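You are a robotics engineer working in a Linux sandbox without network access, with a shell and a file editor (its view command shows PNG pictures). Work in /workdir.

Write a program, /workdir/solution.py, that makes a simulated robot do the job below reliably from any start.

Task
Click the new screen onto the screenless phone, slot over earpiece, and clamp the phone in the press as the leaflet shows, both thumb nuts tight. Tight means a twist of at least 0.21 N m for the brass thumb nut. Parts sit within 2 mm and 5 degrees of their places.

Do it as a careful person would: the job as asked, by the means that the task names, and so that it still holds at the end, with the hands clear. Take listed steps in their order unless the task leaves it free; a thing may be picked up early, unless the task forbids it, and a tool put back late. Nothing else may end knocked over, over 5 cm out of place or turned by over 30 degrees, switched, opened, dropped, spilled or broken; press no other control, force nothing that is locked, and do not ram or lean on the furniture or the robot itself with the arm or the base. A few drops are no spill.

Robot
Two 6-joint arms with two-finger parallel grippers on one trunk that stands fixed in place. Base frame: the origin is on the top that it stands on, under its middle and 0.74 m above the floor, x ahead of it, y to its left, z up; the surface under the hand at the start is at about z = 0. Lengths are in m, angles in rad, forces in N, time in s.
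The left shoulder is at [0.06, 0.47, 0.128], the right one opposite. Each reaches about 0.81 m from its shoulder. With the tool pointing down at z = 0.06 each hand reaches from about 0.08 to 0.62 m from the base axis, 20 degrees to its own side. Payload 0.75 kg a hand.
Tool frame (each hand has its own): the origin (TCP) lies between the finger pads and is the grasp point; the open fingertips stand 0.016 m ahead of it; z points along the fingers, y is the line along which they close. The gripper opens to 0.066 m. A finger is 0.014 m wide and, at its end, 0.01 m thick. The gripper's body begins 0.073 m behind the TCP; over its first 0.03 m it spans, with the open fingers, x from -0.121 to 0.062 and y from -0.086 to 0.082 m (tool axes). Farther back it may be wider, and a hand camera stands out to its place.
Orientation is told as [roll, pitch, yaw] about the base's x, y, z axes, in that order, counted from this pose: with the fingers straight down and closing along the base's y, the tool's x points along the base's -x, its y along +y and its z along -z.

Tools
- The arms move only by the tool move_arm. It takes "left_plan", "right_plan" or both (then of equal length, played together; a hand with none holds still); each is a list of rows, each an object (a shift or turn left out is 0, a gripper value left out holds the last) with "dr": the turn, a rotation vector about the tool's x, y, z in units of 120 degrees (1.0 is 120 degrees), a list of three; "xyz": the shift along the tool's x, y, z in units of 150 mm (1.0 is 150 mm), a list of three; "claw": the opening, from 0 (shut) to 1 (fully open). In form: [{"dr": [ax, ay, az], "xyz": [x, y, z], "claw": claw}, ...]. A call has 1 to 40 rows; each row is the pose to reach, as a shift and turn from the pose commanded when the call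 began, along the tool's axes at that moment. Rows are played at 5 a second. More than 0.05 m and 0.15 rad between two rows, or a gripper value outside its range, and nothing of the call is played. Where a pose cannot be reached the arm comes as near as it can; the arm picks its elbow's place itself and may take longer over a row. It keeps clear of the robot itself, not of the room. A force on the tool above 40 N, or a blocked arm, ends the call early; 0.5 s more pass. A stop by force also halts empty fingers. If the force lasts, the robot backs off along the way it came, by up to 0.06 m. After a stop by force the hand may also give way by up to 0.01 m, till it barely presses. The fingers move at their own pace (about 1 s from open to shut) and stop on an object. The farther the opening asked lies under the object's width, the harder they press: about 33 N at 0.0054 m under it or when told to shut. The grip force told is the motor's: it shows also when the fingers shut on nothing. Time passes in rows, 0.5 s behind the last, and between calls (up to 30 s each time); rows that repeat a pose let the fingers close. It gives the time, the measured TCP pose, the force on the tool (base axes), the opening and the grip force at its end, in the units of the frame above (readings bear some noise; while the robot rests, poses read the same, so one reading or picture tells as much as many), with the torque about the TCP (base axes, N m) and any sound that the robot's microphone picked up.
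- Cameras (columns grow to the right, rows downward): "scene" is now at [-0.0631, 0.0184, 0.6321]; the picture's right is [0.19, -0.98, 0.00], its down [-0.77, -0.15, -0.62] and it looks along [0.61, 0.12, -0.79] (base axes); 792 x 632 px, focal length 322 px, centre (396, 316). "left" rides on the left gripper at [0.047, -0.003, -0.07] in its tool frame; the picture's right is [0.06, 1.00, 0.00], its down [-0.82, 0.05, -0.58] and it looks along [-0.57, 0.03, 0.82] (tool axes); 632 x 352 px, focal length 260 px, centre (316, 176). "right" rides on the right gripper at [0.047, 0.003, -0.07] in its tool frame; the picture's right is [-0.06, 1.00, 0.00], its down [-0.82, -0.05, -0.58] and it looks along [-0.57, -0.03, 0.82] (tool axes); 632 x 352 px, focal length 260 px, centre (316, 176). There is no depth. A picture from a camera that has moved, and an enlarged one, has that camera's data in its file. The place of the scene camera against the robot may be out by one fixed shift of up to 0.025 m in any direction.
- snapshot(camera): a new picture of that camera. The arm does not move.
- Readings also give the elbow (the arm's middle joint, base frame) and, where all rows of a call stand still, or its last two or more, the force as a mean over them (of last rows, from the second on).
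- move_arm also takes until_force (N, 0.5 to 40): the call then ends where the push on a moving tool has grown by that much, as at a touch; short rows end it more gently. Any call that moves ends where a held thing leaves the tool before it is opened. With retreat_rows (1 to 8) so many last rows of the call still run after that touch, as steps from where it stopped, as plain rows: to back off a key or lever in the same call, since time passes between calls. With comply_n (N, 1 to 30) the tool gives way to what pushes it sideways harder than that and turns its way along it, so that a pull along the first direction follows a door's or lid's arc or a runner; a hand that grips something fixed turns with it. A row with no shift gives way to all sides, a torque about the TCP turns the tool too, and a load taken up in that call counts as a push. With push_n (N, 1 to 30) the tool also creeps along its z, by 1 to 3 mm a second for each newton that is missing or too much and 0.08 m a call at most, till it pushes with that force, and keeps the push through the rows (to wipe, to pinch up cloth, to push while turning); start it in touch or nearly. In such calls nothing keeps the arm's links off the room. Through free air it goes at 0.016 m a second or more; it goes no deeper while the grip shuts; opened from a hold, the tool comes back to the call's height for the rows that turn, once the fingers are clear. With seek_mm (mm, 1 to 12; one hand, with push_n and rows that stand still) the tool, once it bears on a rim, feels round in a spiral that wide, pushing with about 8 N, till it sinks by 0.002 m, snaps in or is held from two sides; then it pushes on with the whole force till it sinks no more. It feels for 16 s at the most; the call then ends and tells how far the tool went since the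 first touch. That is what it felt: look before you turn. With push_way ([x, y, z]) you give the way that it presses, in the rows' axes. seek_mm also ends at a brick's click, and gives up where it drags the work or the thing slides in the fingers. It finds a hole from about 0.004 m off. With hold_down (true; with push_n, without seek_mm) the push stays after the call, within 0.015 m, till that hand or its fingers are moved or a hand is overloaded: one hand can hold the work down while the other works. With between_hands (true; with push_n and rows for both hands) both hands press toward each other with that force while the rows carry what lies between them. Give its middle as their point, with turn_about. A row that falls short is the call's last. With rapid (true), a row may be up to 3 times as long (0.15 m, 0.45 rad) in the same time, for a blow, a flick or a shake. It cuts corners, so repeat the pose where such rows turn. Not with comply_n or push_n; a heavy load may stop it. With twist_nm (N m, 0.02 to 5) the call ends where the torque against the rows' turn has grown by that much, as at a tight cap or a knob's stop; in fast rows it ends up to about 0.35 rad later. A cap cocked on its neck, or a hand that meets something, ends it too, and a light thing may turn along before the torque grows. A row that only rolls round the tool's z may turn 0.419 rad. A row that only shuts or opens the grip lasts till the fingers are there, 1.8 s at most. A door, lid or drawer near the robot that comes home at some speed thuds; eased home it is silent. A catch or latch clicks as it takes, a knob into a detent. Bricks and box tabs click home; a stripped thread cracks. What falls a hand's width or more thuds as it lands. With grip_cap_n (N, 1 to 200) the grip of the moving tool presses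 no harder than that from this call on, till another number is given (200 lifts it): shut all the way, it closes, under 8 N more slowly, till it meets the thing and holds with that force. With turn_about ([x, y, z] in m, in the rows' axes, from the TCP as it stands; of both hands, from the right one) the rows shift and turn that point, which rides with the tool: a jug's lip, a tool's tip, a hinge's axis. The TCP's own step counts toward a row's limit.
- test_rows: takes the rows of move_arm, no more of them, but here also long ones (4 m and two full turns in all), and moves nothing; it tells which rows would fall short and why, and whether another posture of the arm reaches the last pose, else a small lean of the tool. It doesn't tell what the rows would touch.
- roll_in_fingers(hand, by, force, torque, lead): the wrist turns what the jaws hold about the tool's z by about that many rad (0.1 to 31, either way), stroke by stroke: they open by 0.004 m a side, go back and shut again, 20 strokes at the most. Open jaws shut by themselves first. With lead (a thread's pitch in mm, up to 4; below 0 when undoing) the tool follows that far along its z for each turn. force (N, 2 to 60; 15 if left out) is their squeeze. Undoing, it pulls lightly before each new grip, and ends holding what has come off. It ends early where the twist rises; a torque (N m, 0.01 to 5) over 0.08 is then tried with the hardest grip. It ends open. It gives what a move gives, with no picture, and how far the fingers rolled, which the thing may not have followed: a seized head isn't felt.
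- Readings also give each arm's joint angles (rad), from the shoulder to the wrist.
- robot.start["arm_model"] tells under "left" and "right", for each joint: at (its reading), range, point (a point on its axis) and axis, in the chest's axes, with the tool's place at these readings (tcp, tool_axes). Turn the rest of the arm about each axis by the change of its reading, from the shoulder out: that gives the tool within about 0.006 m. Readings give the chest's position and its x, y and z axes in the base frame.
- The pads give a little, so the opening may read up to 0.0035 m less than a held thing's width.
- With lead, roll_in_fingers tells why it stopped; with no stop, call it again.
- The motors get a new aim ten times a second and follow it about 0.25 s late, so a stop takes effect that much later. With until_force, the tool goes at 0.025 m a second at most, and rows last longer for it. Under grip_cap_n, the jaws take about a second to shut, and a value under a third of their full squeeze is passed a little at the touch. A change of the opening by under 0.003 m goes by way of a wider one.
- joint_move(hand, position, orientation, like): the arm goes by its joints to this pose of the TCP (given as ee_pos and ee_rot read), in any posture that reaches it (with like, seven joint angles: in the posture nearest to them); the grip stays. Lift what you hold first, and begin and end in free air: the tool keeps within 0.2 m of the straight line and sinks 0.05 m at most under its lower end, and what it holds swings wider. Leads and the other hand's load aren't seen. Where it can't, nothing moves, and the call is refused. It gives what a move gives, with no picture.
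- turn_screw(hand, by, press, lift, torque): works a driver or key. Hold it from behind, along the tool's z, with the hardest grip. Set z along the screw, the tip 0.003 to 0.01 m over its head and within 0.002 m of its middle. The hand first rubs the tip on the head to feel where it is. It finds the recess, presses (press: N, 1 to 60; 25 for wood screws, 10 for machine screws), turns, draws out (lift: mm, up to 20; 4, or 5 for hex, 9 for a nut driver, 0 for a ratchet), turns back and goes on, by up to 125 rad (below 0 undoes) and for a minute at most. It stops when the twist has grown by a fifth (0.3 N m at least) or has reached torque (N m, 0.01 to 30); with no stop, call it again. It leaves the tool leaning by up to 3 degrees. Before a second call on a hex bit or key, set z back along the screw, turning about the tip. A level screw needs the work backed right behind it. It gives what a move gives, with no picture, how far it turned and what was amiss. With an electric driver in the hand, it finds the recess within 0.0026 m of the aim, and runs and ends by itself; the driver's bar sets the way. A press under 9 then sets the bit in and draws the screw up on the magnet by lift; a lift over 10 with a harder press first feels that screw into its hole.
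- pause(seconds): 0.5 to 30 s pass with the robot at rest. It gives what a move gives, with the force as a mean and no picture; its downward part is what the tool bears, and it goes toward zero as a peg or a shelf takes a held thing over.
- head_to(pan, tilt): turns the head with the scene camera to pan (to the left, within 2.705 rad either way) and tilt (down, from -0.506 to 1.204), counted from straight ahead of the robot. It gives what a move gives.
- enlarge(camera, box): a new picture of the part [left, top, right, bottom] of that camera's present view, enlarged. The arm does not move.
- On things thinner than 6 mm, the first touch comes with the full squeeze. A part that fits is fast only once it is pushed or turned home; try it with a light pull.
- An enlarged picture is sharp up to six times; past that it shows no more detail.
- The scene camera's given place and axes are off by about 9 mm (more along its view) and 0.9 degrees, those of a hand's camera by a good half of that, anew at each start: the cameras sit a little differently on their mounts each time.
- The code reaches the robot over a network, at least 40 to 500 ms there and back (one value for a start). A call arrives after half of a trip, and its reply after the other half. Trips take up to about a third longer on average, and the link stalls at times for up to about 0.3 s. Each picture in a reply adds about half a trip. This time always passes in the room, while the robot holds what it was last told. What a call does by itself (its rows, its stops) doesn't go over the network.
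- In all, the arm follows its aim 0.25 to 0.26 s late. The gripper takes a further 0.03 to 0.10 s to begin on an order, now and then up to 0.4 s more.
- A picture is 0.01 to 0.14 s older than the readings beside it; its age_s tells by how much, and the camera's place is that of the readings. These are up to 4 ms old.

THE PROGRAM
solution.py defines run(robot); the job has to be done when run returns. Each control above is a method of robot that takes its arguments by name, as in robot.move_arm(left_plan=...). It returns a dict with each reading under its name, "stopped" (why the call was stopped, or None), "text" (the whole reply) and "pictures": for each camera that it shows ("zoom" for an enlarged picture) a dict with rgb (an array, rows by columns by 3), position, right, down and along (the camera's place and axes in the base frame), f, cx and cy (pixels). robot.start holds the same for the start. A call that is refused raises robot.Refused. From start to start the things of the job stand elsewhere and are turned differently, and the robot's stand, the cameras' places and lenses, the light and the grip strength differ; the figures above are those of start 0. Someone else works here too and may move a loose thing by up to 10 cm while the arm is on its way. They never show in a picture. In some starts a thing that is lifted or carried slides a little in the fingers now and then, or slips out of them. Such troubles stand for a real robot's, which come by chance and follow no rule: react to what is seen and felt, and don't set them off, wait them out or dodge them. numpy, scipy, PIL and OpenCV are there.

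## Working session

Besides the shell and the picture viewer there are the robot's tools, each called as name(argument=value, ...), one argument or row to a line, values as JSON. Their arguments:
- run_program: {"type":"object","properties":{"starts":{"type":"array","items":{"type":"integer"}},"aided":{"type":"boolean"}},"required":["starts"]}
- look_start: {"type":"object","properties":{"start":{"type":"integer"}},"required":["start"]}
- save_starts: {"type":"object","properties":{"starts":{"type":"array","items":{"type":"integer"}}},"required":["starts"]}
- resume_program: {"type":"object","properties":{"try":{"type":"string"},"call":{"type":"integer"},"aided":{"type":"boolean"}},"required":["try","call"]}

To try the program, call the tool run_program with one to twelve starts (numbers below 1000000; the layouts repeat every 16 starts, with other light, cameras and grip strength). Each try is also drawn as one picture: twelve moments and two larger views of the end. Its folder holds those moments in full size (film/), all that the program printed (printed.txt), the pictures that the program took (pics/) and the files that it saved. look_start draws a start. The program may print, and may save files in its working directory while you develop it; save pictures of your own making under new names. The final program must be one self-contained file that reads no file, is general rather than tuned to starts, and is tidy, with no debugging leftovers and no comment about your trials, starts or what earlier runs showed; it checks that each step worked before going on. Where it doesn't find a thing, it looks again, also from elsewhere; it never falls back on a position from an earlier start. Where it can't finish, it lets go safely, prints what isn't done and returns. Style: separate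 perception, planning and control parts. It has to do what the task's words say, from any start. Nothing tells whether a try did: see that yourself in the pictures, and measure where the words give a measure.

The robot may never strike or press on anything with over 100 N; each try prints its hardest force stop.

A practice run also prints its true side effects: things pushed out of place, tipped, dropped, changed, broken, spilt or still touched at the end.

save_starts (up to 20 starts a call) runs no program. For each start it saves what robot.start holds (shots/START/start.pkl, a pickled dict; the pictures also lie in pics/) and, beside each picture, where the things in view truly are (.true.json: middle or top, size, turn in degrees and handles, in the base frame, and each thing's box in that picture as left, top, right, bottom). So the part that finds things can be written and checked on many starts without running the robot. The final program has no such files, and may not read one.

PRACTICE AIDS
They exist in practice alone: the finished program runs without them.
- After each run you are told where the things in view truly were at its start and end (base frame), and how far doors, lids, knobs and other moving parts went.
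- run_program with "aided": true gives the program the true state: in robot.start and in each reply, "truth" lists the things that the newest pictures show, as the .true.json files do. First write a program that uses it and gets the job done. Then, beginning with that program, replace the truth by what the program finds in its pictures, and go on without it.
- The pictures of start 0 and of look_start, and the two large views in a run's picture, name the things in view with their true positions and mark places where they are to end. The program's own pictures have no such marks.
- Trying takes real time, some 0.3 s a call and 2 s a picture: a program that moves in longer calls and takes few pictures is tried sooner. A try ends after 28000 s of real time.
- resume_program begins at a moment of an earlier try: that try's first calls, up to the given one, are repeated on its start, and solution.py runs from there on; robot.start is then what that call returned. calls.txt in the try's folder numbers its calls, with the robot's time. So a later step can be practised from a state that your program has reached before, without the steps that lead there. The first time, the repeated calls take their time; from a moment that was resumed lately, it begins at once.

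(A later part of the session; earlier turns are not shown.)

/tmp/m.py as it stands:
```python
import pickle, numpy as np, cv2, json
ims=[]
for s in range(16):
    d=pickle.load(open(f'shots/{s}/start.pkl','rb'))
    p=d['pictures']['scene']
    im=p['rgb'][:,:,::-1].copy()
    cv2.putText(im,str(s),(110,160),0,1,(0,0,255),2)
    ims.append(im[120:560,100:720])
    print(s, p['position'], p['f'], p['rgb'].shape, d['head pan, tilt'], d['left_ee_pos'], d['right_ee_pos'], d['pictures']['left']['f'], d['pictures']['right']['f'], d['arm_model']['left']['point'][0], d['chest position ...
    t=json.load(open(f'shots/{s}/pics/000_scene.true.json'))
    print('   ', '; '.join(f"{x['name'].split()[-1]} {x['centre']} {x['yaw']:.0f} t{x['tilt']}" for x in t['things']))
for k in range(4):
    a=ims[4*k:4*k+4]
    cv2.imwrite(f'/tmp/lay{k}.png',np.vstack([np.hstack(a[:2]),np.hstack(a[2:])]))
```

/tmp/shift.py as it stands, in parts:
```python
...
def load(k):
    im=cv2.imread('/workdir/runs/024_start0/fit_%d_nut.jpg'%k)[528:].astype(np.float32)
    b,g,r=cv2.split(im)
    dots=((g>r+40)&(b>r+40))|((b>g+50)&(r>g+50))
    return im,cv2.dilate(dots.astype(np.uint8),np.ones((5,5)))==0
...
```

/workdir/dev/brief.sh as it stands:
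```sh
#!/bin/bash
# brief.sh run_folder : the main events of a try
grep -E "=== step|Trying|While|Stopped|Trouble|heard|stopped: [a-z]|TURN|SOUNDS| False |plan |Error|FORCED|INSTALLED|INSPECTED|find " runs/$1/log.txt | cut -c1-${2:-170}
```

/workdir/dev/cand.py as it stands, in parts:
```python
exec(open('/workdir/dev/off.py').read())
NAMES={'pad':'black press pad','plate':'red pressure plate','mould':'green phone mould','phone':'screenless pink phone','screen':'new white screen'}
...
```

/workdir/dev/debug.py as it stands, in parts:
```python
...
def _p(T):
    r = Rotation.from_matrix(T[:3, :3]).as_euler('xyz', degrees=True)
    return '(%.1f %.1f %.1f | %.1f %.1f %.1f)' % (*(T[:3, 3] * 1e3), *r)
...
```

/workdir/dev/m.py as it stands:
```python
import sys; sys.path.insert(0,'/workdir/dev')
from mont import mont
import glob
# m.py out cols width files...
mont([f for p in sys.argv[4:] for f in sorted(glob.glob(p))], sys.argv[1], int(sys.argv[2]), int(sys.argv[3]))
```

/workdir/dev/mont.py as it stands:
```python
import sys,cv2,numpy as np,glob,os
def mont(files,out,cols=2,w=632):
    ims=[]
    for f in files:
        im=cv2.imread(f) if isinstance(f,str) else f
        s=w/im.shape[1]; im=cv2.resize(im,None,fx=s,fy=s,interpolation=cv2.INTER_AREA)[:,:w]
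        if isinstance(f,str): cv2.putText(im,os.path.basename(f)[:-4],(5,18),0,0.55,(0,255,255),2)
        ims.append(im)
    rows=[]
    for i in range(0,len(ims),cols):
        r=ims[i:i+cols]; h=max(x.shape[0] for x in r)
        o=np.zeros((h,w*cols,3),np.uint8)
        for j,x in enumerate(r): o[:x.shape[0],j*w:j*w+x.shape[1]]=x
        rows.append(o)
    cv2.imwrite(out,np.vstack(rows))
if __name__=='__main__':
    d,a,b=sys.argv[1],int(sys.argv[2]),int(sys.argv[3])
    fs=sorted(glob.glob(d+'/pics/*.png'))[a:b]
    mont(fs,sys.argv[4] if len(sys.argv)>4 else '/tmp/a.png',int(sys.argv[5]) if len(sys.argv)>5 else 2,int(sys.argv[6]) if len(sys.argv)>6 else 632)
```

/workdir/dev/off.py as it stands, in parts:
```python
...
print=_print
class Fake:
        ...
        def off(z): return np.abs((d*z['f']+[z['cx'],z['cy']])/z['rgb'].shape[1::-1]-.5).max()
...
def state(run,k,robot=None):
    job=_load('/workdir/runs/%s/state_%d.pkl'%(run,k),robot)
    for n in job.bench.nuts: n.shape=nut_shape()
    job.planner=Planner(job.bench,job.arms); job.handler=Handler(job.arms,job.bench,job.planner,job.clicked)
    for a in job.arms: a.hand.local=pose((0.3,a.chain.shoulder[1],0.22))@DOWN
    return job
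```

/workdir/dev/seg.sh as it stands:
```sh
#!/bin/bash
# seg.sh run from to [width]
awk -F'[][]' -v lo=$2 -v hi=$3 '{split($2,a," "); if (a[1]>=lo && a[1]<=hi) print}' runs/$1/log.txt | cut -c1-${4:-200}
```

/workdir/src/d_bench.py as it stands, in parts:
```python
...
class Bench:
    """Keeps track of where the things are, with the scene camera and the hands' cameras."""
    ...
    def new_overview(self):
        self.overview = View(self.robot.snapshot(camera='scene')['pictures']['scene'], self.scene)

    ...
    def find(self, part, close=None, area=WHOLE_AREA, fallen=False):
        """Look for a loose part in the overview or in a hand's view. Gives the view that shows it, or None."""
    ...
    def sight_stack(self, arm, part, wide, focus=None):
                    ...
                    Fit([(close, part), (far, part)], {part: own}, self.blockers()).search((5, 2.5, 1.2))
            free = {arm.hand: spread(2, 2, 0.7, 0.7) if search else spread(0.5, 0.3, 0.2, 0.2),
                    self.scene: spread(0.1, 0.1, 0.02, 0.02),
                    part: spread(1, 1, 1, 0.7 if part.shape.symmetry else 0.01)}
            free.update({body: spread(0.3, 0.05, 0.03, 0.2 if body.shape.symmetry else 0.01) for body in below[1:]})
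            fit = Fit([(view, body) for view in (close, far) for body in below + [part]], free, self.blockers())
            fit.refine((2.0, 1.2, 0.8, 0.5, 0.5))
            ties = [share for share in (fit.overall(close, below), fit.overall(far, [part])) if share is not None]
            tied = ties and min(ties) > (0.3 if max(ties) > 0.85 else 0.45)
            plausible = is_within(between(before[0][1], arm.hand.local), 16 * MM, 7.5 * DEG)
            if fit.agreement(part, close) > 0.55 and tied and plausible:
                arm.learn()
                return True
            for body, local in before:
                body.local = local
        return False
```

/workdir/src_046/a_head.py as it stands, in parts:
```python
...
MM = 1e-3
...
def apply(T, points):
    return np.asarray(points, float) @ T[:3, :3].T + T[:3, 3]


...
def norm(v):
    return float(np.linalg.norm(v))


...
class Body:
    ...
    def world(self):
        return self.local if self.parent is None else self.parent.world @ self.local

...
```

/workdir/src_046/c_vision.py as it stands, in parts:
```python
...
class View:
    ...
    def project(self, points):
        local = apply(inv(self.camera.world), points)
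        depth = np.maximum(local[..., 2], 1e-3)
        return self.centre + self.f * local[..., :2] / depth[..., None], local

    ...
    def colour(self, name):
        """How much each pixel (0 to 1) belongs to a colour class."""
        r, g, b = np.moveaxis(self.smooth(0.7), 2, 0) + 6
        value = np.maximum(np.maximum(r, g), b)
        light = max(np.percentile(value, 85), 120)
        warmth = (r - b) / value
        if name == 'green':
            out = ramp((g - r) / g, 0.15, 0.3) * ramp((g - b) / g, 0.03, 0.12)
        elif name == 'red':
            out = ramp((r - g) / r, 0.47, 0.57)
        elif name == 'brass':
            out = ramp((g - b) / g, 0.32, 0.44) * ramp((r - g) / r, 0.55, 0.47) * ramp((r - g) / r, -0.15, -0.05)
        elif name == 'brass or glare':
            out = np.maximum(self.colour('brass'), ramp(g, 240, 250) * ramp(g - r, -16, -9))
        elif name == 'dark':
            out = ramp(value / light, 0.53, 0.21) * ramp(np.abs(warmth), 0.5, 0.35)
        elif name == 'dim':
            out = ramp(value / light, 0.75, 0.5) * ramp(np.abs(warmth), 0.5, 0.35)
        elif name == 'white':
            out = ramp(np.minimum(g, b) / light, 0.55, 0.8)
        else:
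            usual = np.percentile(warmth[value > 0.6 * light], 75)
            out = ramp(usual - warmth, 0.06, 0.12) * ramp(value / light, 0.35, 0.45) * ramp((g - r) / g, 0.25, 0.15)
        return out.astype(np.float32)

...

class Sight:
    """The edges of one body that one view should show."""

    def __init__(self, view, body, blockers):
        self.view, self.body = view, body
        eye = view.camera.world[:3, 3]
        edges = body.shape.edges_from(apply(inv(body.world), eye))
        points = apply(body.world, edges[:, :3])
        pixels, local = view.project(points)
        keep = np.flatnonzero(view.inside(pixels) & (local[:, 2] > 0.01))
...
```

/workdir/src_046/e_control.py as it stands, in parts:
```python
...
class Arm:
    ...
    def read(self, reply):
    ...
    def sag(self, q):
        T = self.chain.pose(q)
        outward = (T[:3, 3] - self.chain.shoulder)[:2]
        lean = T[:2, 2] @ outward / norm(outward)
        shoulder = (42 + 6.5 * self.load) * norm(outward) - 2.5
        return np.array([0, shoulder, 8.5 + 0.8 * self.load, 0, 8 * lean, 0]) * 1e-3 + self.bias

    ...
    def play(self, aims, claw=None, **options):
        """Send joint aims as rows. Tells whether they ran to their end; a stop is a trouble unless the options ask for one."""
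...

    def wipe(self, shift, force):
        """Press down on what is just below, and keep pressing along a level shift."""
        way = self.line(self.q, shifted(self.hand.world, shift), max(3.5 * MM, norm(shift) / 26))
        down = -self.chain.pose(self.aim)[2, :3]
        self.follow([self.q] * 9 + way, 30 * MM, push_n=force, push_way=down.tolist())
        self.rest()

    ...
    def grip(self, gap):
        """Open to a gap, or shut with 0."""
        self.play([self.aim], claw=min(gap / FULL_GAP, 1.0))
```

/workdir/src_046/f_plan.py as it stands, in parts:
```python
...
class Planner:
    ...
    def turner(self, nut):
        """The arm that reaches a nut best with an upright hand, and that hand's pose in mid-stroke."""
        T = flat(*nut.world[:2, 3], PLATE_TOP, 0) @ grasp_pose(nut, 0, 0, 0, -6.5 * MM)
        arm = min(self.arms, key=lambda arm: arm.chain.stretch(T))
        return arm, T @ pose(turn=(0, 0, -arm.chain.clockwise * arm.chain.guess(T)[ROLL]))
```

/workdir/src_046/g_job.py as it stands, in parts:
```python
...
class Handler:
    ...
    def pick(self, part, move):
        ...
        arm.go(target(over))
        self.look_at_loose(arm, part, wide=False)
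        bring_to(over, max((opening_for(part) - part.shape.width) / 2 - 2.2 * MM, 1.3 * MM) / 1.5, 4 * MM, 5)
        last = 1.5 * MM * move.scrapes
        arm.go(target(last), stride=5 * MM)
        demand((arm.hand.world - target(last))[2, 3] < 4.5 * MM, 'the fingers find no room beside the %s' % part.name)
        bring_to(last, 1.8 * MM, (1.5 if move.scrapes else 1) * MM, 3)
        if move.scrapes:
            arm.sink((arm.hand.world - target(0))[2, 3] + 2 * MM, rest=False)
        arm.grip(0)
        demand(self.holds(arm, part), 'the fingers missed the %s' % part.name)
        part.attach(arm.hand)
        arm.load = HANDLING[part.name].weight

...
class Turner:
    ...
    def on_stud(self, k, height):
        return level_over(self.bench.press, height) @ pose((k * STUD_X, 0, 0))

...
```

```bash
cd /workdir && dev/seg.sh 046_start243 126 149 220 | grep -v c.press| cut -c1-220; dev/brief.sh 046_start234 200 | grep -v TURN | sed -n '14,60p' | cut -c1-170; grep -B9 "Trying" runs/046_start236/log.txt | cut -c1-260;  grep -B6 "Trying" runs/046_start235/log.txt | cut -c1-220
```

```text
[126  646s]     l nudge/settle 3 rows; at (322.8 177.8 52.0 | 0.5 -30.5 -90.4) lag [ 0.7 -1.   0.7  1.  -3.2 -2.9] F [0.3, -0.3, -0.1] Tz -0.05 gap 55.3
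[127  649s]     l nudge/settle 3 rows; at (322.7 178.0 51.9 | 0.4 -30.4 -90.4) lag [-0.1  0.6 -1.3 -1.7 -0.2 -2. ] F [0.5, 0.4, -1.1] Tz 0.03 gap 55.3
[129  654s] stack screen True {} hand moved (-0.09 -0.08 0.11 | 0.05 0.00 -0.02) err (-0.07 0.43 0.19 | -0.08 0.04 -4.50)
[129  654s]        part moved (-0.02 -0.00 0.01 | 0.01 0.02 0.01) in press (-2.2 -2.1 39.3 | 0.1 -0.4 179.6) in hand (10.2 0.1 -20.6 | -0.2 30.0 0.0)
[130  659s]     l sink/enter 5 rows; at (322.4 178.8 47.7 | -0.4 -29.9 -89.7) lag [-0.9 -1.  -0.9 -3.3  0.4  8.6] F [1.0, 0.2, -0.7] Tz -0.01 gap 55.3
[131  661s]     l grip/let_go/place 1 rows; at (322.6 178.5 47.9 | -0.1 -30.1 -90.1) lag [-1.  -1.2 -0.5  0.5 -1.3 -0.6] F [1.7, -1.2, -1.3] Tz -0.03 gap 62.1
[132  664s]     l go/let_go 5 rows; at (322.9 178.4 83.0 | 0.2 -30.2 -90.4) lag [-0.2 -0.3  0.6  1.8 -2.2 -6.7] F [-0.3, -0.3, -0.6] Tz 0.03 gap 62.1
[134  669s] stack screen True {} hand moved (-0.03 -0.12 0.25 | -0.04 -0.01 -0.05) err (0.07 0.45 0.36 | -0.11 0.03 -4.55)
[134  669s]        part moved (-0.13 -0.60 0.07 | 0.76 -0.06 0.32) in press (-1.1 -1.3 28.6 | 0.2 0.0 -179.7) in hand (-11.3 -0.9 -56.1 | 0.5 30.1 0.8)
[134  669s] === saved state 4 at call 134
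[134  669s] === step 4 click the screen on
[135  678s]     l travel/hover 15 rows; at (320.3 156.0 60.9 | -0.3 0.2 -89.7) lag [ 1.4  0.9  0.4  2.9  5.  -3. ] F [-1.6, 2.1, 0.2] Tz -0.01 gap 0.0
[137  685s] stack screen True {} hand moved (-0.45 0.48 0.13 | -0.06 -0.19 -0.02) err (-0.57 0.76 0.60 | -0.11 -0.27 -4.60)
[137  685s]        part moved (-0.06 0.01 0.00 | 0.08 0.06 0.06) in press (-1.0 -1.3 28.6 | 0.2 0.1 -179.6) in hand (-4.3 1.3 -32.2 | 0.6 0.0 0.2)
[138  688s]     l go/hover 3 rows; at (320.8 155.5 49.8 | -0.2 0.0 -89.4) lag [ 1.7 -0.6 -0.6  2.1  3.5  3. ] F [0.5, -0.3, -1.5] Tz 0.0 gap 0.0
[139  691s]     move_arm stopped: None ['heard: snap']
[139  691s]     l sink/press_on 5 rows; at (320.2 156.0 45.2 | -0.6 0.4 -89.4) lag [ -0.8 -26.2   0.1   2.7  -0.9  -2.1] F [-1.3, 2.2, 9.3] Tz 0.02 gap 0.0
[140  695s]     move_arm stopped: None ['heard: pop']
[140  695s]     l go/press_on 5 rows; at (321.5 155.8 74.6 | -0.1 -0.0 -89.5) lag [-0.1  2.3  3.   2.  -4.4  0.5] F [2.1, -3.8, -0.4] Tz 0.03 gap 0.0
[142  700s] stack screen True {} hand moved (0.40 -0.42 0.13 | 0.09 0.17 0.11) err (-0.19 0.29 0.72 | -0.00 -0.10 -4.49)
[142  700s]        part moved (-0.03 -0.28 -1.24 | 0.02 0.04 -0.19) in press (-1.0 -1.0 27.3 | 0.3 0.1 -179.8) in hand (-3.6 0.7 -47.2 | 0.6 -0.1 -0.1)
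[143  706s]     l travel/hover 9 rows; at (319.9 119.8 59.7 | -0.3 0.1 -89.7) lag [ 4.   2.5 -2.7  2.3  4.9  2.8] F [1.5, -1.6, 0.0] Tz 0.03 gap 0.0
[145  712s] stack screen True {} hand moved (-0.19 -0.06 0.03 | 0.01 0.01 -0.03) err (-0.36 0.29 0.69 | -0.01 -0.09 -4.52)
[145  712s]        part moved (-0.13 -0.06 -0.04 | -0.24 0.29 0.13) in press (-0.8 -1.0 27.3 | 0.0 0.4 -179.7) in hand (-40.3 2.1 -32.5 | 0.4 0.2 0.1)
[146  715s]     l go/hover 3 rows; at (321.2 120.4 46.6 | -0.2 0.2 -89.9) lag [ 1.3  4.6 -2.   1.3  1.6 -3.1] F [-0.5, 0.3, 0.3] Tz 0.0 gap 0.0
[147  718s]     move_arm stopped: None ['heard: snap']
[147  718s]     l sink/press_on 5 rows; at (320.8 120.8 44.7 | -0.7 0.5 -89.8) lag [ -1.6 -28.6  -5.7   4.    8.8  -1.4] F [-5.0, 7.7, 15.5] Tz 0.03 gap 0.0
[148  723s]     l go/press_on 6 rows; at (321.4 121.1 74.0 | -0.3 0.1 -89.9) lag [-0.7  2.6 -0.1  2.8  1.8 -5.5] F [-0.1, 0.2, -0.9] Tz 0.03 gap 0.0
[ 33  124s] plan mould ('0.26', 'left', 'grasp', '(4.0 0.0 12.8 | 0.0 0.0 0.0)', 'goal', '(317.7 61.1 14.0 | 0.0 0.0 -89.4)')
[ 56  257s] === step 2 lay the phone in the mould
[ 56  268s] plan phone ('1.76', 'right', 'grasp', '(1.6 -0.0 13.4 | 0.0 -20.0 180.0)', 'goal', '(317.8 61.9 22.0 | 0.0 0.0 -89.4)')
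[ 83  406s] === step 3 lay the screen on the phone
[ 83  406s] plan screen ('1.86', 'right', 'grasp', '(1.6 -0.0 11.4 | 0.0 -20.0 180.0)', 'goal', '(317.6 61.7 28.5 | 0.0 0.0 -89.5)')
[122  520s] === step 4 click the screen on
[129  552s]     move_arm stopped: None ['heard: snap']
[132  563s] === step 5 lay the pad on
[132  564s] plan pad ('0.58', 'left', 'grasp', '(4.0 0.0 12.3 | 0.0 0.0 0.0)', 'goal', '(317.7 61.1 29.5 | 0.0 0.0 -89.4)')
[156  650s] === step 6 lay the plate on
[156  651s] plan plate ('0.96', 'left', 'grasp', '(4.0 0.0 13.3 | 0.0 0.0 0.0)', 'goal', '(317.7 61.1 37.5 | 0.0 0.0 -89.4)')
[178  724s] === step 7 run the nuts down
[178  724s] plan nut ('0.12', 'left', 'grasp', '(0.0 0.0 17.8 | 0.0 0.0 0.0)', 'goal', '(316.8 145.1 55.0 | 0.0 0.0 -44.4)')
[178  724s] plan nut ('0.58', 'right', 'grasp', '(0.0 0.0 17.8 | 0.0 0.0 0.0)', 'goal', '(318.7 -22.8 55.0 | 0.0 0.0 60.6)')
[178  724s] plan nut ('0.87', 'left', 'grasp', '(-2.7 0.0 19.1 | 0.0 -10.0 0.0)', 'goal', '(318.7 -22.8 55.0 | 0.0 0.0 -59.4)')
[178  724s] plan nut ('4.35', 'right', 'grasp', '(-7.9 0.0 20.1 | 0.0 -30.0 0.0)', 'goal', '(316.8 145.1 55.0 | 0.0 0.0 60.6)')
[178  725s] plan nut ('0.12', 'left', 'grasp', '(0.0 0.0 17.8 | 0.0 0.0 0.0)', 'goal', '(316.8 145.1 55.0 | 0.0 0.0 -44.4)')
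[186  747s]     move_arm stopped: stopped in row 8 (left hand): the held thing left the tool; the commanded pose is now the measured one ['stopped in row 8 (left hand): t
[187  748s] Trying again: the left arm was stopped in row 8 (left hand): the held thing left the tool.
[195  782s] find nut True (447.6 166.6 21.5 | -179.7 -1.0 -0.0) f.nut:0.53/101
[216  927s] find nut True (170.4 130.3 12.0 | 92.4 -0.4 19.4) f.nut:0.76/95
[219  949s] stack nut False {} hand moved (0.00 0.00 0.00 | 0.00 0.00 0.00) err (0.74 2.09 1.42 | 0.26 2.89 0.43)
[236 1035s] find nut True (155.2 79.8 15.3 | 179.7 0.3 -0.0) f.nut:0.99/101
[258 1172s] find nut False (199.7 74.2 17.8 | -112.5 -84.1 27.0) f.nut:0.30/95
[260 1210s] find nut True (196.7 92.4 11.8 | 89.7 0.0 5.3) c.nut:0.70/95
[265 1273s] part nut False {} hand moved (0.00 0.00 0.00 | 0.00 0.00 0.00) err (-3.34 -0.44 0.07 | -3.16 1.86 -2.17)
[265 1273s] Trying again: the nut is not where it was.
[273 1319s] find nut False (197.6 95.5 13.2 | 91.9 1.6 6.1) f.nut:0.31/96
[275 1348s] find nut True (196.3 93.6 15.2 | 87.6 0.1 3.6) c.nut:0.58/95
[280 1389s] part nut False {} hand moved (0.00 0.00 0.00 | 0.00 0.00 0.00) err (-3.41 -0.37 0.10 | -3.17 1.85 -2.20)
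[280 1389s] Trying again: the nut is not where it was.
[288 1422s] find nut True (193.4 73.1 16.5 | -92.4 0.1 6.8) f.nut:0.27/95
[305 1490s] find nut True (162.1 71.9 -0.4 | 0.5 -0.1 -0.0) f.nut:0.99/81
[308 1503s] plan nut ('0.04', 'left', 'grasp', '(0.0 0.0 17.8 | 0.0 0.0 0.0)', 'goal', '(316.8 145.1 55.0 | 0.0 0.0 -44.4)')
[362 1684s] plan nut ('0.58', 'right', 'grasp', '(0.0 0.0 17.8 | 0.0 0.0 0.0)', 'goal', '(318.7 -22.8 55.0 | 0.0 0.0 60.6)')
[433 1907s] === step 8 tighten the nuts
[580 2347s] SOUNDS ['snap'] calls 580 real 2347
[246  951s]        part moved (-0.24 -0.02 0.14 | -0.14 0.26 -0.00) in press (82.0 -0.9 77.9 | -1.5 -2.5 -14.7) in hand (-3.0 -0.1 -21.4 | -0.1 20.2 -0.2)
[247  958s]     r go/bring_over 3 rows; at (269.6 88.6 88.0 | -0.1 -20.4 75.2) lag [-0.7 -5.8  4.7 -1.2 -2.6  1.2] F [1.4, 0.4, -1.1] Tz -0.02 gap 28.3
[249  962s] stack nut True {} hand moved (-0.34 -0.04 0.13 | -0.07 -0.08 0.05) err (0.89 2.19 0.07 | -0.18 -3.09 1.67)
[249  962s]        c.press:0.92/13 c.plate:0.97/31 c.nut:0.93/62 f.press:0.90/105 f.mould:0.95/68 f.phone:0.14/22 f.screen:0.80/24 f.pad:0.94/35 f.plate:0.98/69 f.nut:0.93/82
[249  962s]        part moved (0.02 -0.01 -0.02 | 0.00 -0.01 -0.00) in press (83.9 -0.4 67.0 | -0.2 -0.4 -15.1) in hand (-3.0 -0.1 -21.4 | -0.1 20.2 -0.2)
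[250  965s]     r sink/enter 5 rows; at (268.5 88.7 76.6 | 0.0 -19.5 75.3) lag [ 2.4 -0.9  0.1 -1.7 -1.3  0.4] F [1.0, 5.0, -1.9] Tz 0.05 gap 28.3
[252  970s] stack nut False {} hand moved (0.00 0.00 0.00 | 0.00 0.00 0.00) err (0.90 2.21 0.13 | -0.17 -3.10 1.67)
[252  970s]        c.plate:0.94/18 c.nut:0.98/60 f.press:0.87/93 f.mould:0.95/64 f.phone:0.05/22 f.screen:0.80/24 f.pad:1.00/34 f.plate:0.98/72 f.nut:0.92/82
[252  970s]        part moved (0.00 0.00 0.00 | 0.00 0.00 0.00) in press (83.3 1.0 55.4 | -0.1 0.7 -15.0) in hand (-3.0 -0.1 -21.4 | -0.1 20.2 -0.2)
[252  970s] Trying again: the nut is not to be seen in the hand.
[ 19   90s]        tip in part [-4.65  0.28 61.55]
[ 20   92s]     r go/pick 6 rows; at (349.1 -70.8 45.9 | 0.1 0.0 -40.8) lag [-0.9 -5.3  3.2  0.3  0.3 -0.5] F [-0.1, 1.5, 0.2] Tz 0.01 gap 65.6
[ 21   94s] part mould True {} hand moved (0.02 0.26 0.45 | 0.03 -0.01 0.02) err (3.11 -0.41 -1.04 | -1.28 2.54 -0.39)
[ 21   94s]        c.mould:0.90/103
[ 21   94s]        tip in part [ 0.43 -0.27 16.29]
[ 22   96s]     r go/pick 5 rows; at (349.2 -70.4 41.3 | 0.7 0.1 -40.8) lag [ -0.8 -22.5   1.8   0.8   8.3   0.1] F [-4.6, -6.5, 10.6] Tz -0.06 gap 65.6
[ 22   96s] Trying again: the fingers find no room beside the mould.
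```

```bash
cd /workdir/runs && ls 046_start234/fit_2[0-9][0-9]_{find,stack,part}.jpg | tr '\n' ' '; python3 ../dev/m.py /tmp/a.png 4 480 046_start236/fit_252_stack.jpg 046_start234/fit_216_find.jpg 046_start234/fit_219_stack.jpg 045_start228/fit_261_find.jpg 045_start228/fit_264_stack.jpg 046_start234/fit_260_find.jpg 046_start234/fit_263_stack.jpg 046_start234/fit_265_part.jpg
```

```text
046_start234/fit_200_part.jpg 046_start234/fit_202_part.jpg 046_start234/fit_216_find.jpg 046_start234/fit_219_stack.jpg 046_start234/fit_221_part.jpg 046_start234/fit_223_part.jpg 046_start234/fit_236_find.jpg 046_start234/fit_239_stack.jpg 046_start234/fit_242_part.jpg 046_start234/fit_244_part.jpg 046_start234/fit_260_find.jpg 046_start234/fit_263_stack.jpg 046_start234/fit_265_part.jpg 046_start234/fit_275_find.jpg 046_start234/fit_278_stack.jpg 046_start234/fit_280_part.jpg 046_start234/fit_288_find.jpg 046_start234/fit_291_stack.jpg 046_start234/fit_293_part.jpg 046_start234/fit_295_part.jpg 
```

View /tmp/a.png

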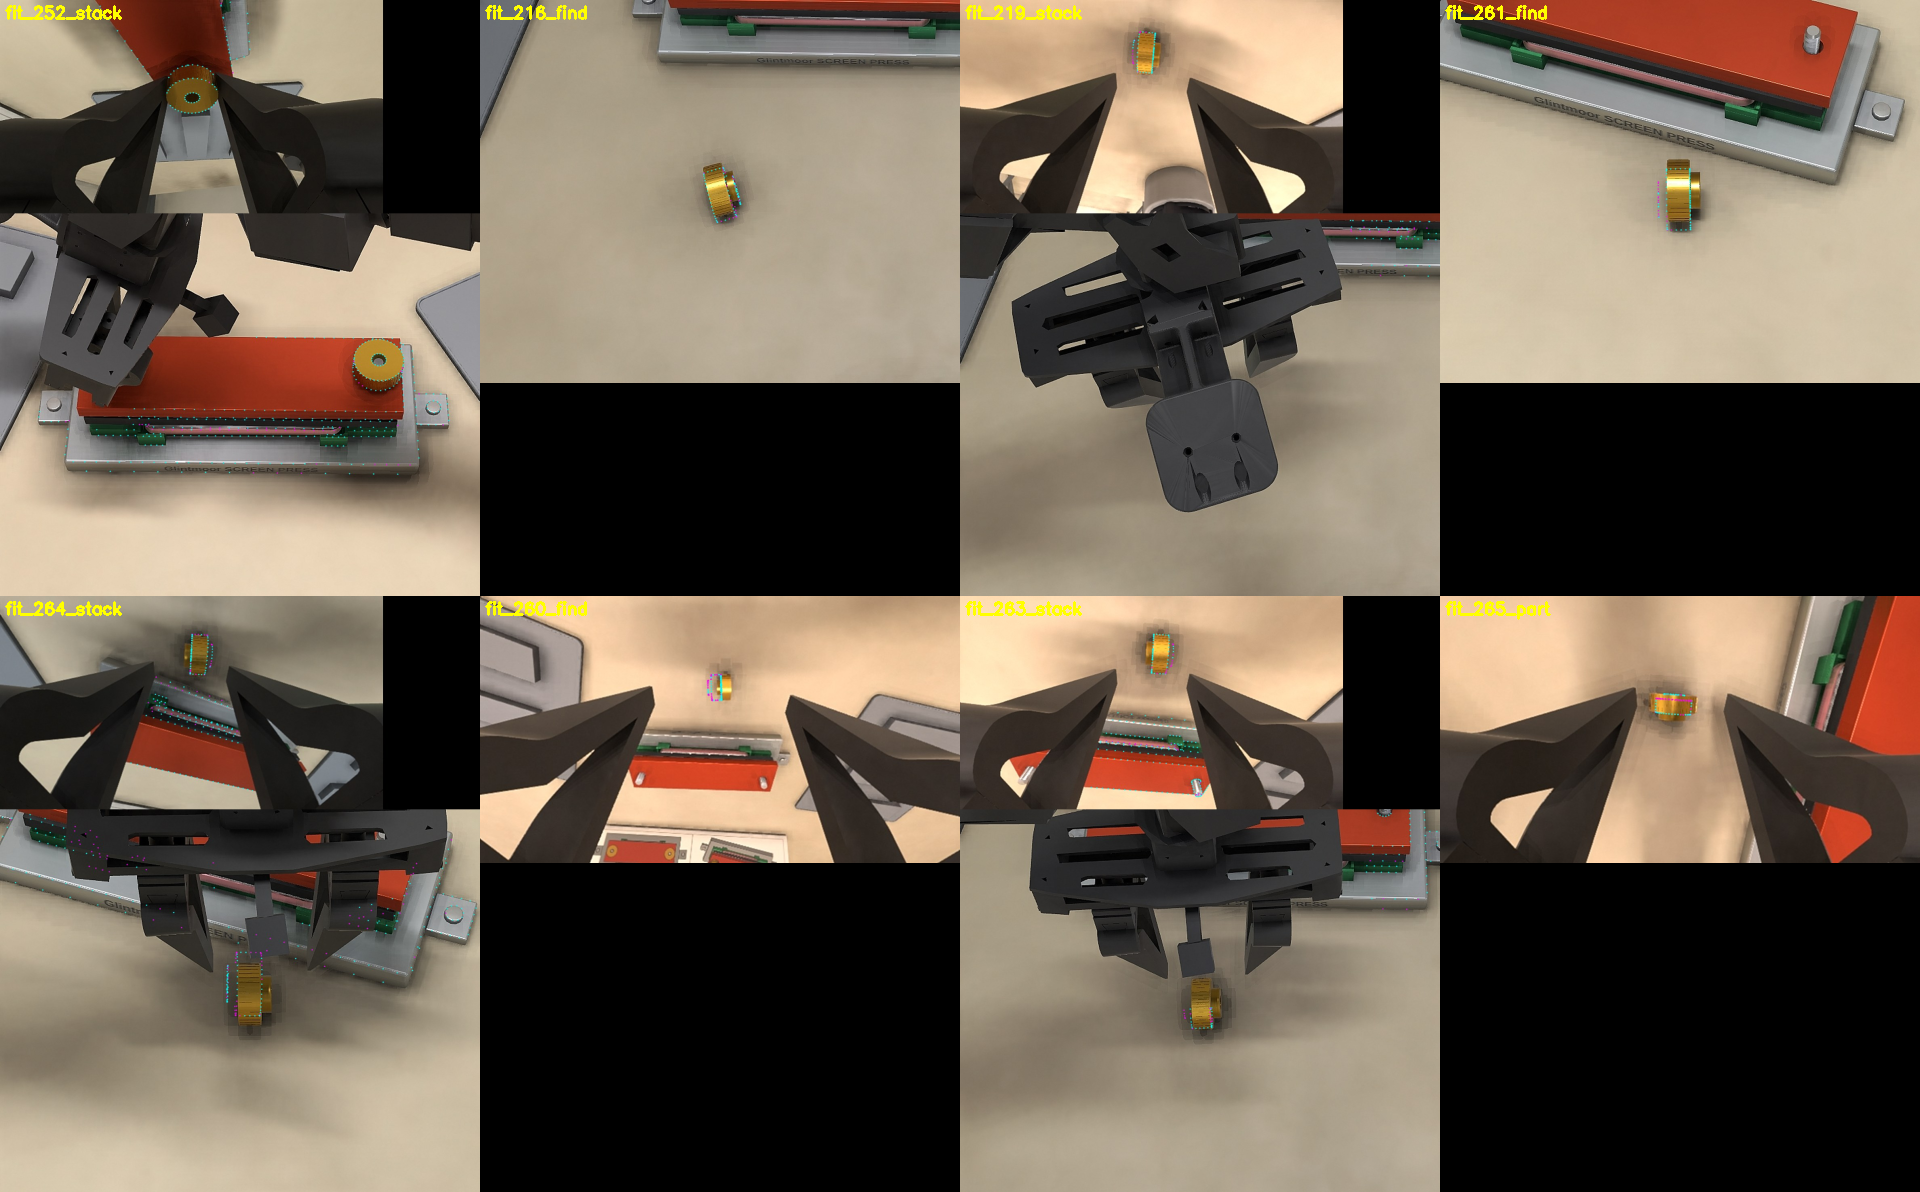

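```bash
cd /workdir && python3 - <<'E'
p='src/c_vision.py'; s=open(p).read()
s=s.replace('''class Sight:
''','''def outline_match(view, body, colour):
    """How well (0 to 1) a body's outline and the pixels of a colour round about cover each other."""
    mask = np.zeros(view.size[::-1], np.uint8)
    for corners in body.shape.corners:
        cv2.fillConvexPoly(mask, cv2.convexHull(np.int32(view.project(apply(body.world, corners))[0].round())), 1)
    near = cv2.dilate(mask, np.ones((int(np.sqrt(mask.sum()) / 2) + 1,) * 2, np.uint8)) > 0
    drawn, seen = mask[near], view.colour(colour)[near]
    return float(np.minimum(drawn, seen).sum() / max(np.maximum(drawn, seen).sum(), 1))


class Sight:
''')
open(p,'w').write(s)
p='src/d_bench.py'; s=open(p).read()
s=s.replace("tied = ties and min(ties) > (0.3 if max(ties) > 0.85 else 0.45)","tied = min(ties) > (0.3 if max(ties) > 0.85 else 0.45) if ties else not search")
open(p,'w').write(s)
p='src/e_control.py'; s=open(p).read()
s=s.replace('''    def wipe(self, shift, force):''','''    def ease(self, force):
        """Take the aim back until the hand presses with no more than about this force."""
        share, resting = force / norm(self.reply[self.side + '_force']), self.q - self.sag(self.q)
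        if share < 0.8:
            self.play([resting + share * (self.aim - resting)])

    def wipe(self, shift, force):''')
s=s.replace("share, resting = force / norm(self.reply[self.side + '_force']), self.q - self.sag(self.q)","share, resting = force / max(norm(self.reply[self.side + '_force']), force), self.q - self.sag(self.q)")
open(p,'w').write(s)
p='src/g_job.py'; s=open(p).read()
s=s.replace("""+ 2 * MM, rest=False)
        arm.grip(0)""","""+ 2 * MM, rest=False)
            arm.ease(8)
        arm.grip(0)""")
open(p,'w').write(s)
E
cat >> dev/off.py <<'E'
def picmap(run):
    calls=[l.split() for l in open('/workdir/runs/%s/calls.txt'%run)]
    calls=[int(c[0]) for c in calls if c[-1] in ('snapshot','enlarge')]
    pics=[p for p in sorted(glob.glob('/workdir/runs/%s/pics/*.png'%run),key=lambda p:int(os.path.basename(p).split('_')[0])) if not os.path.basename(p).startswith('000')]
    return dict(zip(calls,pics))
class Replay(Fake):
    """the scene picture before a call and the zooms since"""
    def __init__(s, run, call):
        m=picmap(run); k=max(c for c in m if c<=call and 'scene' in m[c])
        s.scene=load(m[k]); s.zooms=[load(m[c]) for c in m if k<c<=call and 'zoom' in m[c]]
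E
cat > /tmp/rim.py <<'E'
exec(open('/workdir/dev/off.py').read())
_draw=lambda *a:None
cases=[('045_start228',261),('045_start228',303),('046_start234',216),('046_start234',258),('046_start234',273),('046_start234',288),('045_start228',213),('046_start234',236),('046_start234',305),('045_start222',192)]
if len(sys.argv)>1: cases=[cases[int(k)] for k in sys.argv[1:]]
m0=Bench.match; rows=[]
def match(s,part,view,sigma,fallen):
    r=m0(s,part,view,sigma,fallen); rows.append((r,outline_match(view,part,'brass or glare'),part.world.copy())); return r
Bench.match=match
for run,call in cases:
    job=state(run,7,Replay(run,call)); b=job.bench; b.new_overview()
    ref={'045_start228':(0.473,0.085),'046_start234':(0.415,0.117),'045_start222':(0.23,-0.12)}[run]
    nut=min(b.nuts,key=lambda n:norm(n.world[:2,3]-ref)); rows.clear()
    if run=='045_start228':
        o=[n for n in b.nuts if n is not nut][0]; o.local=job.turner.on_stud(1,48*MM); b.stack.append(o)
    print('==',run,call); b.find(nut,fallen=True)
    for r,iou,T in sorted(rows,key=lambda x:-x[0])[:5]: print('   %.2f iou %.2f'%(r,iou),_p(T),'axis',T[:3,2])
    r,iou,T=max(rows,key=lambda x:x[1]); print('   best iou: %.2f iou %.2f'%(r,iou),_p(T),'axis',T[:3,2],len(rows))
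E
python3 /tmp/rim.py 0 1 2 3 4 > /tmp/o1.txt 2>&1 & python3 /tmp/rim.py 5 6 7 8 9 > /tmp/o2.txt 2>&1; wait; cat /tmp/o1.txt /tmp/o2.txt | cut -c1-150
```

```text
== 045_start228 261
[34s] find nut True (237.9 130.4 11.1 | 90.4 -0.1 18.6) f.nut:0.67/102
   0.84 iou 0.51 (237.9 130.4 11.1 | 90.4 -0.1 18.6) axis [ 0.32 -0.95 -0.01]
   0.67 iou 0.16 (251.9 102.3 13.1 | -89.5 -57.7 18.3) axis [-0.32  0.95  0.  ]
   0.55 iou 0.44 (594.0 70.8 15.1 | -87.3 -0.0 0.6) axis [-0.01  1.    0.05]
   0.53 iou 0.55 (246.8 120.9 15.0 | -178.5 -17.1 -0.2) axis [ 0.29  0.03 -0.96]
   0.43 iou 0.39 (244.0 113.9 -1.8 | -0.2 0.3 -0.0) axis [0.01 0.   1.  ]
   best iou: 0.53 iou 0.55 (246.8 120.9 15.0 | -178.5 -17.1 -0.2) axis [ 0.29  0.03 -0.96] 55
== 045_start228 303
[69s] find nut True (165.3 194.3 3.3 | -39.0 -4.4 11.2) f.nut:0.51/81
   0.68 iou 0.65 (165.3 194.3 3.3 | -39.0 -4.4 11.2) axis [-0.18  0.61  0.78]
   0.65 iou 0.63 (169.1 195.4 2.9 | -31.2 -29.6 5.9) axis [-0.47  0.47  0.74]
   0.64 iou 0.82 (161.7 214.2 12.9 | 90.3 -0.0 7.4) axis [ 0.13 -0.99 -0.  ]
   0.62 iou 0.79 (161.4 191.1 16.9 | -89.8 0.0 -1.9) axis [0.03 1.   0.  ]
   0.61 iou 0.74 (160.0 191.1 18.0 | -97.1 -30.8 15.8) axis [-0.21  0.97 -0.11]
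   best iou: 0.64 iou 0.82 (161.7 214.2 12.9 | 90.3 -0.0 7.4) axis [ 0.13 -0.99 -0.  ] 54
== 046_start234 216
[120s] find nut False (412.5 119.1 0.0 | 0.0 0.0 0.0) f.nut:0.35/96
   0.58 iou 0.54 (185.5 118.4 17.7 | 1.3 -75.2 1.3) axis [-0.97 -0.04  0.26]
   0.56 iou 0.44 (170.4 116.3 21.8 | 177.7 23.8 -180.0) axis [ 0.4   0.04 -0.91]
   0.56 iou 0.49 (165.7 115.7 14.9 | -178.7 83.4 178.7) axis [ 0.99 -0.05 -0.11]
   0.55 iou 0.51 (179.1 128.4 12.5 | 86.7 -59.6 -31.3) axis [-0.56 -0.83  0.03]
   0.52 iou 0.45 (579.8 8.5 16.3 | 96.5 0.0 -0.8) axis [-0.01 -0.99 -0.11]
   best iou: 0.48 iou 0.73 (173.2 129.2 15.1 | 103.3 29.1 39.3) axis [ 0.53 -0.82 -0.2 ] 77
== 046_start234 258
[144s] find nut False (412.5 119.1 0.0 | 0.0 0.0 0.0) f.nut:0.28/96
   0.67 iou 0.78 (196.0 72.4 17.7 | -96.3 0.1 1.8) axis [-0.03  0.99 -0.11]
   0.61 iou 0.42 (195.7 70.4 2.6 | -49.1 -10.3 8.2) axis [-0.22  0.73  0.64]
   0.54 iou 0.64 (195.8 95.2 16.2 | 95.0 -0.2 5.6) axis [ 0.1  -0.99 -0.09]
   0.53 iou 0.53 (200.0 85.0 7.0 | 30.7 -20.5 -1.5) axis [-0.31 -0.5   0.81]
   0.51 iou 0.56 (195.3 82.5 15.4 | -176.2 -24.9 -0.8) axis [ 0.42  0.06 -0.9 ]
   best iou: 0.67 iou 0.78 (196.0 72.4 17.7 | -96.3 0.1 1.8) axis [-0.03  0.99 -0.11] 77
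== 046_start234 273
[167s] find nut False (412.5 119.1 0.0 | 0.0 0.0 0.0) f.nut:0.33/96
   0.67 iou 0.79 (196.3 72.5 17.3 | -96.2 0.1 1.9) axis [-0.03  0.99 -0.11]
   0.57 iou 0.43 (196.0 70.5 2.5 | -49.2 -11.0 8.8) axis [-0.24  0.73  0.64]
   0.54 iou 0.64 (195.7 95.1 16.3 | 95.2 -0.3 5.6) axis [ 0.1  -0.99 -0.09]
   0.50 iou 0.57 (195.3 82.5 15.4 | -176.2 -24.8 -0.8) axis [ 0.42  0.06 -0.91]
   0.50 iou 0.48 (191.9 81.6 22.7 | -172.1 12.8 179.2) axis [ 0.22 -0.14 -0.97]
   best iou: 0.67 iou 0.79 (196.3 72.5 17.3 | -96.2 0.1 1.9) axis [-0.03  0.99 -0.11] 77
== 046_start234 288
[51s] find nut False (412.5 119.1 0.0 | 0.0 0.0 0.0) f.nut:0.33/96
   0.68 iou 0.74 (193.8 73.4 16.6 | -91.1 0.1 6.4) axis [-0.11  0.99 -0.02]
   0.59 iou 0.66 (191.1 90.3 16.6 | 94.6 -0.3 8.4) axis [ 0.15 -0.99 -0.08]
   0.57 iou 0.47 (187.2 87.3 17.9 | 125.5 25.5 45.8) axis [ 0.41 -0.75 -0.52]
   0.55 iou 0.50 (201.4 70.3 14.8 | -50.5 -48.3 8.2) axis [-0.58  0.7   0.42]
   0.54 iou 0.38 (582.0 8.8 16.2 | 64.0 -29.8 -29.1) axis [-0.63 -0.68  0.38]
   best iou: 0.68 iou 0.74 (193.8 73.4 16.6 | -91.1 0.1 6.4) axis [-0.11  0.99 -0.02] 77
== 045_start228 213
[70s] find nut True (472.2 127.1 23.0 | 179.4 1.1 179.9) f.nut:0.38/101
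   0.92 iou 0.94 (472.2 127.1 23.0 | 179.4 1.1 179.9) axis [ 0.02  0.01 -1.  ]
   0.79 iou 0.96 (474.2 127.5 0.2 | -0.2 0.8 -0.0) axis [0.01 0.   1.  ]
   0.79 iou 0.96 (473.4 127.3 1.0 | -0.3 1.0 -0.0) axis [0.02 0.   1.  ]
   0.78 iou 0.95 (470.4 126.8 4.2 | -0.0 1.5 0.2) axis [0.03 0.   1.  ]
   0.78 iou 0.93 (468.0 126.2 27.8 | 179.5 2.3 -179.9) axis [ 0.04  0.01 -1.  ]
   best iou: 0.79 iou 0.96 (474.2 127.5 0.2 | -0.2 0.8 -0.0) axis [0.01 0.   1.  ] 30
== 046_start234 236
[77s] find nut True (155.2 79.8 15.2 | 179.7 0.3 -0.0) f.nut:0.99/101
   0.99 iou 0.96 (155.2 79.8 15.2 | 179.7 0.3 -0.0) axis [-0.   -0.01 -1.  ]
   0.79 iou 0.95 (154.8 79.6 -3.9 | -0.2 -0.0 0.0) axis [-0.  0.  1.]
   0.79 iou 0.95 (154.8 79.5 -3.8 | -0.4 0.0 -0.0) axis [0.   0.01 1.  ]
   0.45 iou 0.39 (575.4 -128.2 4.7 | -3.8 -5.2 0.2) axis [-0.09  0.07  0.99]
   0.40 iou 0.29 (613.1 100.4 1.9 | -4.9 7.0 -0.3) axis [0.12 0.08 0.99]
   best iou: 0.99 iou 0.96 (155.2 79.8 15.2 | 179.7 0.3 -0.0) axis [-0.   -0.01 -1.  ] 9
== 046_start234 305
[77s] find nut True (161.9 71.9 -0.3 | 0.4 -0.1 -0.0) f.nut:0.99/81
   0.99 iou 0.95 (161.9 71.9 -0.3 | 0.4 -0.1 -0.0) axis [-0.   -0.01  1.  ]
   best iou: 0.99 iou 0.95 (161.9 71.9 -0.3 | 0.4 -0.1 -0.0) axis [-0.   -0.01  1.  ] 1
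== 045_start222 192
[118s] find nut True (311.7 -122.7 56.6 | -16.0 -42.9 38.5) f.nut:0.98/81
   0.98 iou 0.81 (311.7 -122.7 56.6 | -16.0 -42.9 38.5) axis [-0.68 -0.19  0.7 ]
   0.90 iou 0.65 (304.8 -134.3 57.7 | -41.1 -8.2 17.9) axis [-0.3   0.59  0.75]
   0.53 iou 0.67 (306.0 -127.1 49.7 | -2.2 -11.1 0.2) axis [-0.19  0.04  0.98]
   0.48 iou 0.50 (601.3 -88.4 16.9 | 90.3 0.0 -4.2) axis [-0.07 -1.   -0.01]
   0.46 iou 0.66 (306.3 -113.9 57.6 | 78.5 0.1 1.7) axis [ 0.03 -0.98  0.2 ]
   best iou: 0.00 iou 0.82 (322.8 -132.6 28.3 | 0.0 -4.3 -0.0) axis [-0.08 -0.    1.  ] 67
```

```bash
cd /workdir; ls; wc -l src/*.py; cat build.sh; diff -r src src_046
```

```text
build.sh
dev
pics
runs
shots
solution.py
src
src_029
src_031
src_035
src_036
src_038
src_040
src_044
src_045
src_046
start0
   228 src/a_head.py
   170 src/b_shapes.py
   384 src/c_vision.py
   353 src/d_bench.py
   353 src/e_control.py
   256 src/f_plan.py
   625 src/g_job.py
  2369 total
#!/bin/bash
# build.sh final | build.sh dev [RESUME tuple] [LAST] [experiment file]
cd /workdir
cat src/*.py > solution.py
if [ "$1" != final ]; then
  cat dev/debug.py >> solution.py
  echo "RESUME = ${2:-None}" >> solution.py; echo "LAST = ${3:-99}" >> solution.py
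  [ -n "$4" ] && cat "$4" >> solution.py
fi
python3 -c "compile(open('/workdir/solution.py').read(),'s','exec')" && wc -l solution.py
diff -r src/c_vision.py src_046/c_vision.py
109,118d108
< def outline_match(view, body, colour):
<     """How well (0 to 1) a body's outline and the pixels of a colour round about cover each other."""
<     mask = np.zeros(view.size[::-1], np.uint8)
<     for corners in body.shape.corners:
<         cv2.fillConvexPoly(mask, cv2.convexHull(np.int32(view.project(apply(body.world, corners))[0].round())), 1)
<     near = cv2.dilate(mask, np.ones((int(np.sqrt(mask.sum()) / 2) + 1,) * 2, np.uint8)) > 0
<     drawn, seen = mask[near], view.colour(colour)[near]
<     return float(np.minimum(drawn, seen).sum() / max(np.maximum(drawn, seen).sum(), 1))
< 
< 
diff -r src/d_bench.py src_046/d_bench.py
344c344
<             tied = min(ties) > (0.3 if max(ties) > 0.85 else 0.45) if ties else not search
---
>             tied = ties and min(ties) > (0.3 if max(ties) > 0.85 else 0.45)
diff -r src/e_control.py src_046/e_control.py
320,325d319
<     def ease(self, force):
<         """Take the aim back until the hand presses with no more than about this force."""
<         share, resting = force / max(norm(self.reply[self.side + '_force']), force), self.q - self.sag(self.q)
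<         if share < 0.8:
<             self.play([resting + share * (self.aim - resting)])
< 
diff -r src/g_job.py src_046/g_job.py
95d94
<             arm.ease(8)
```

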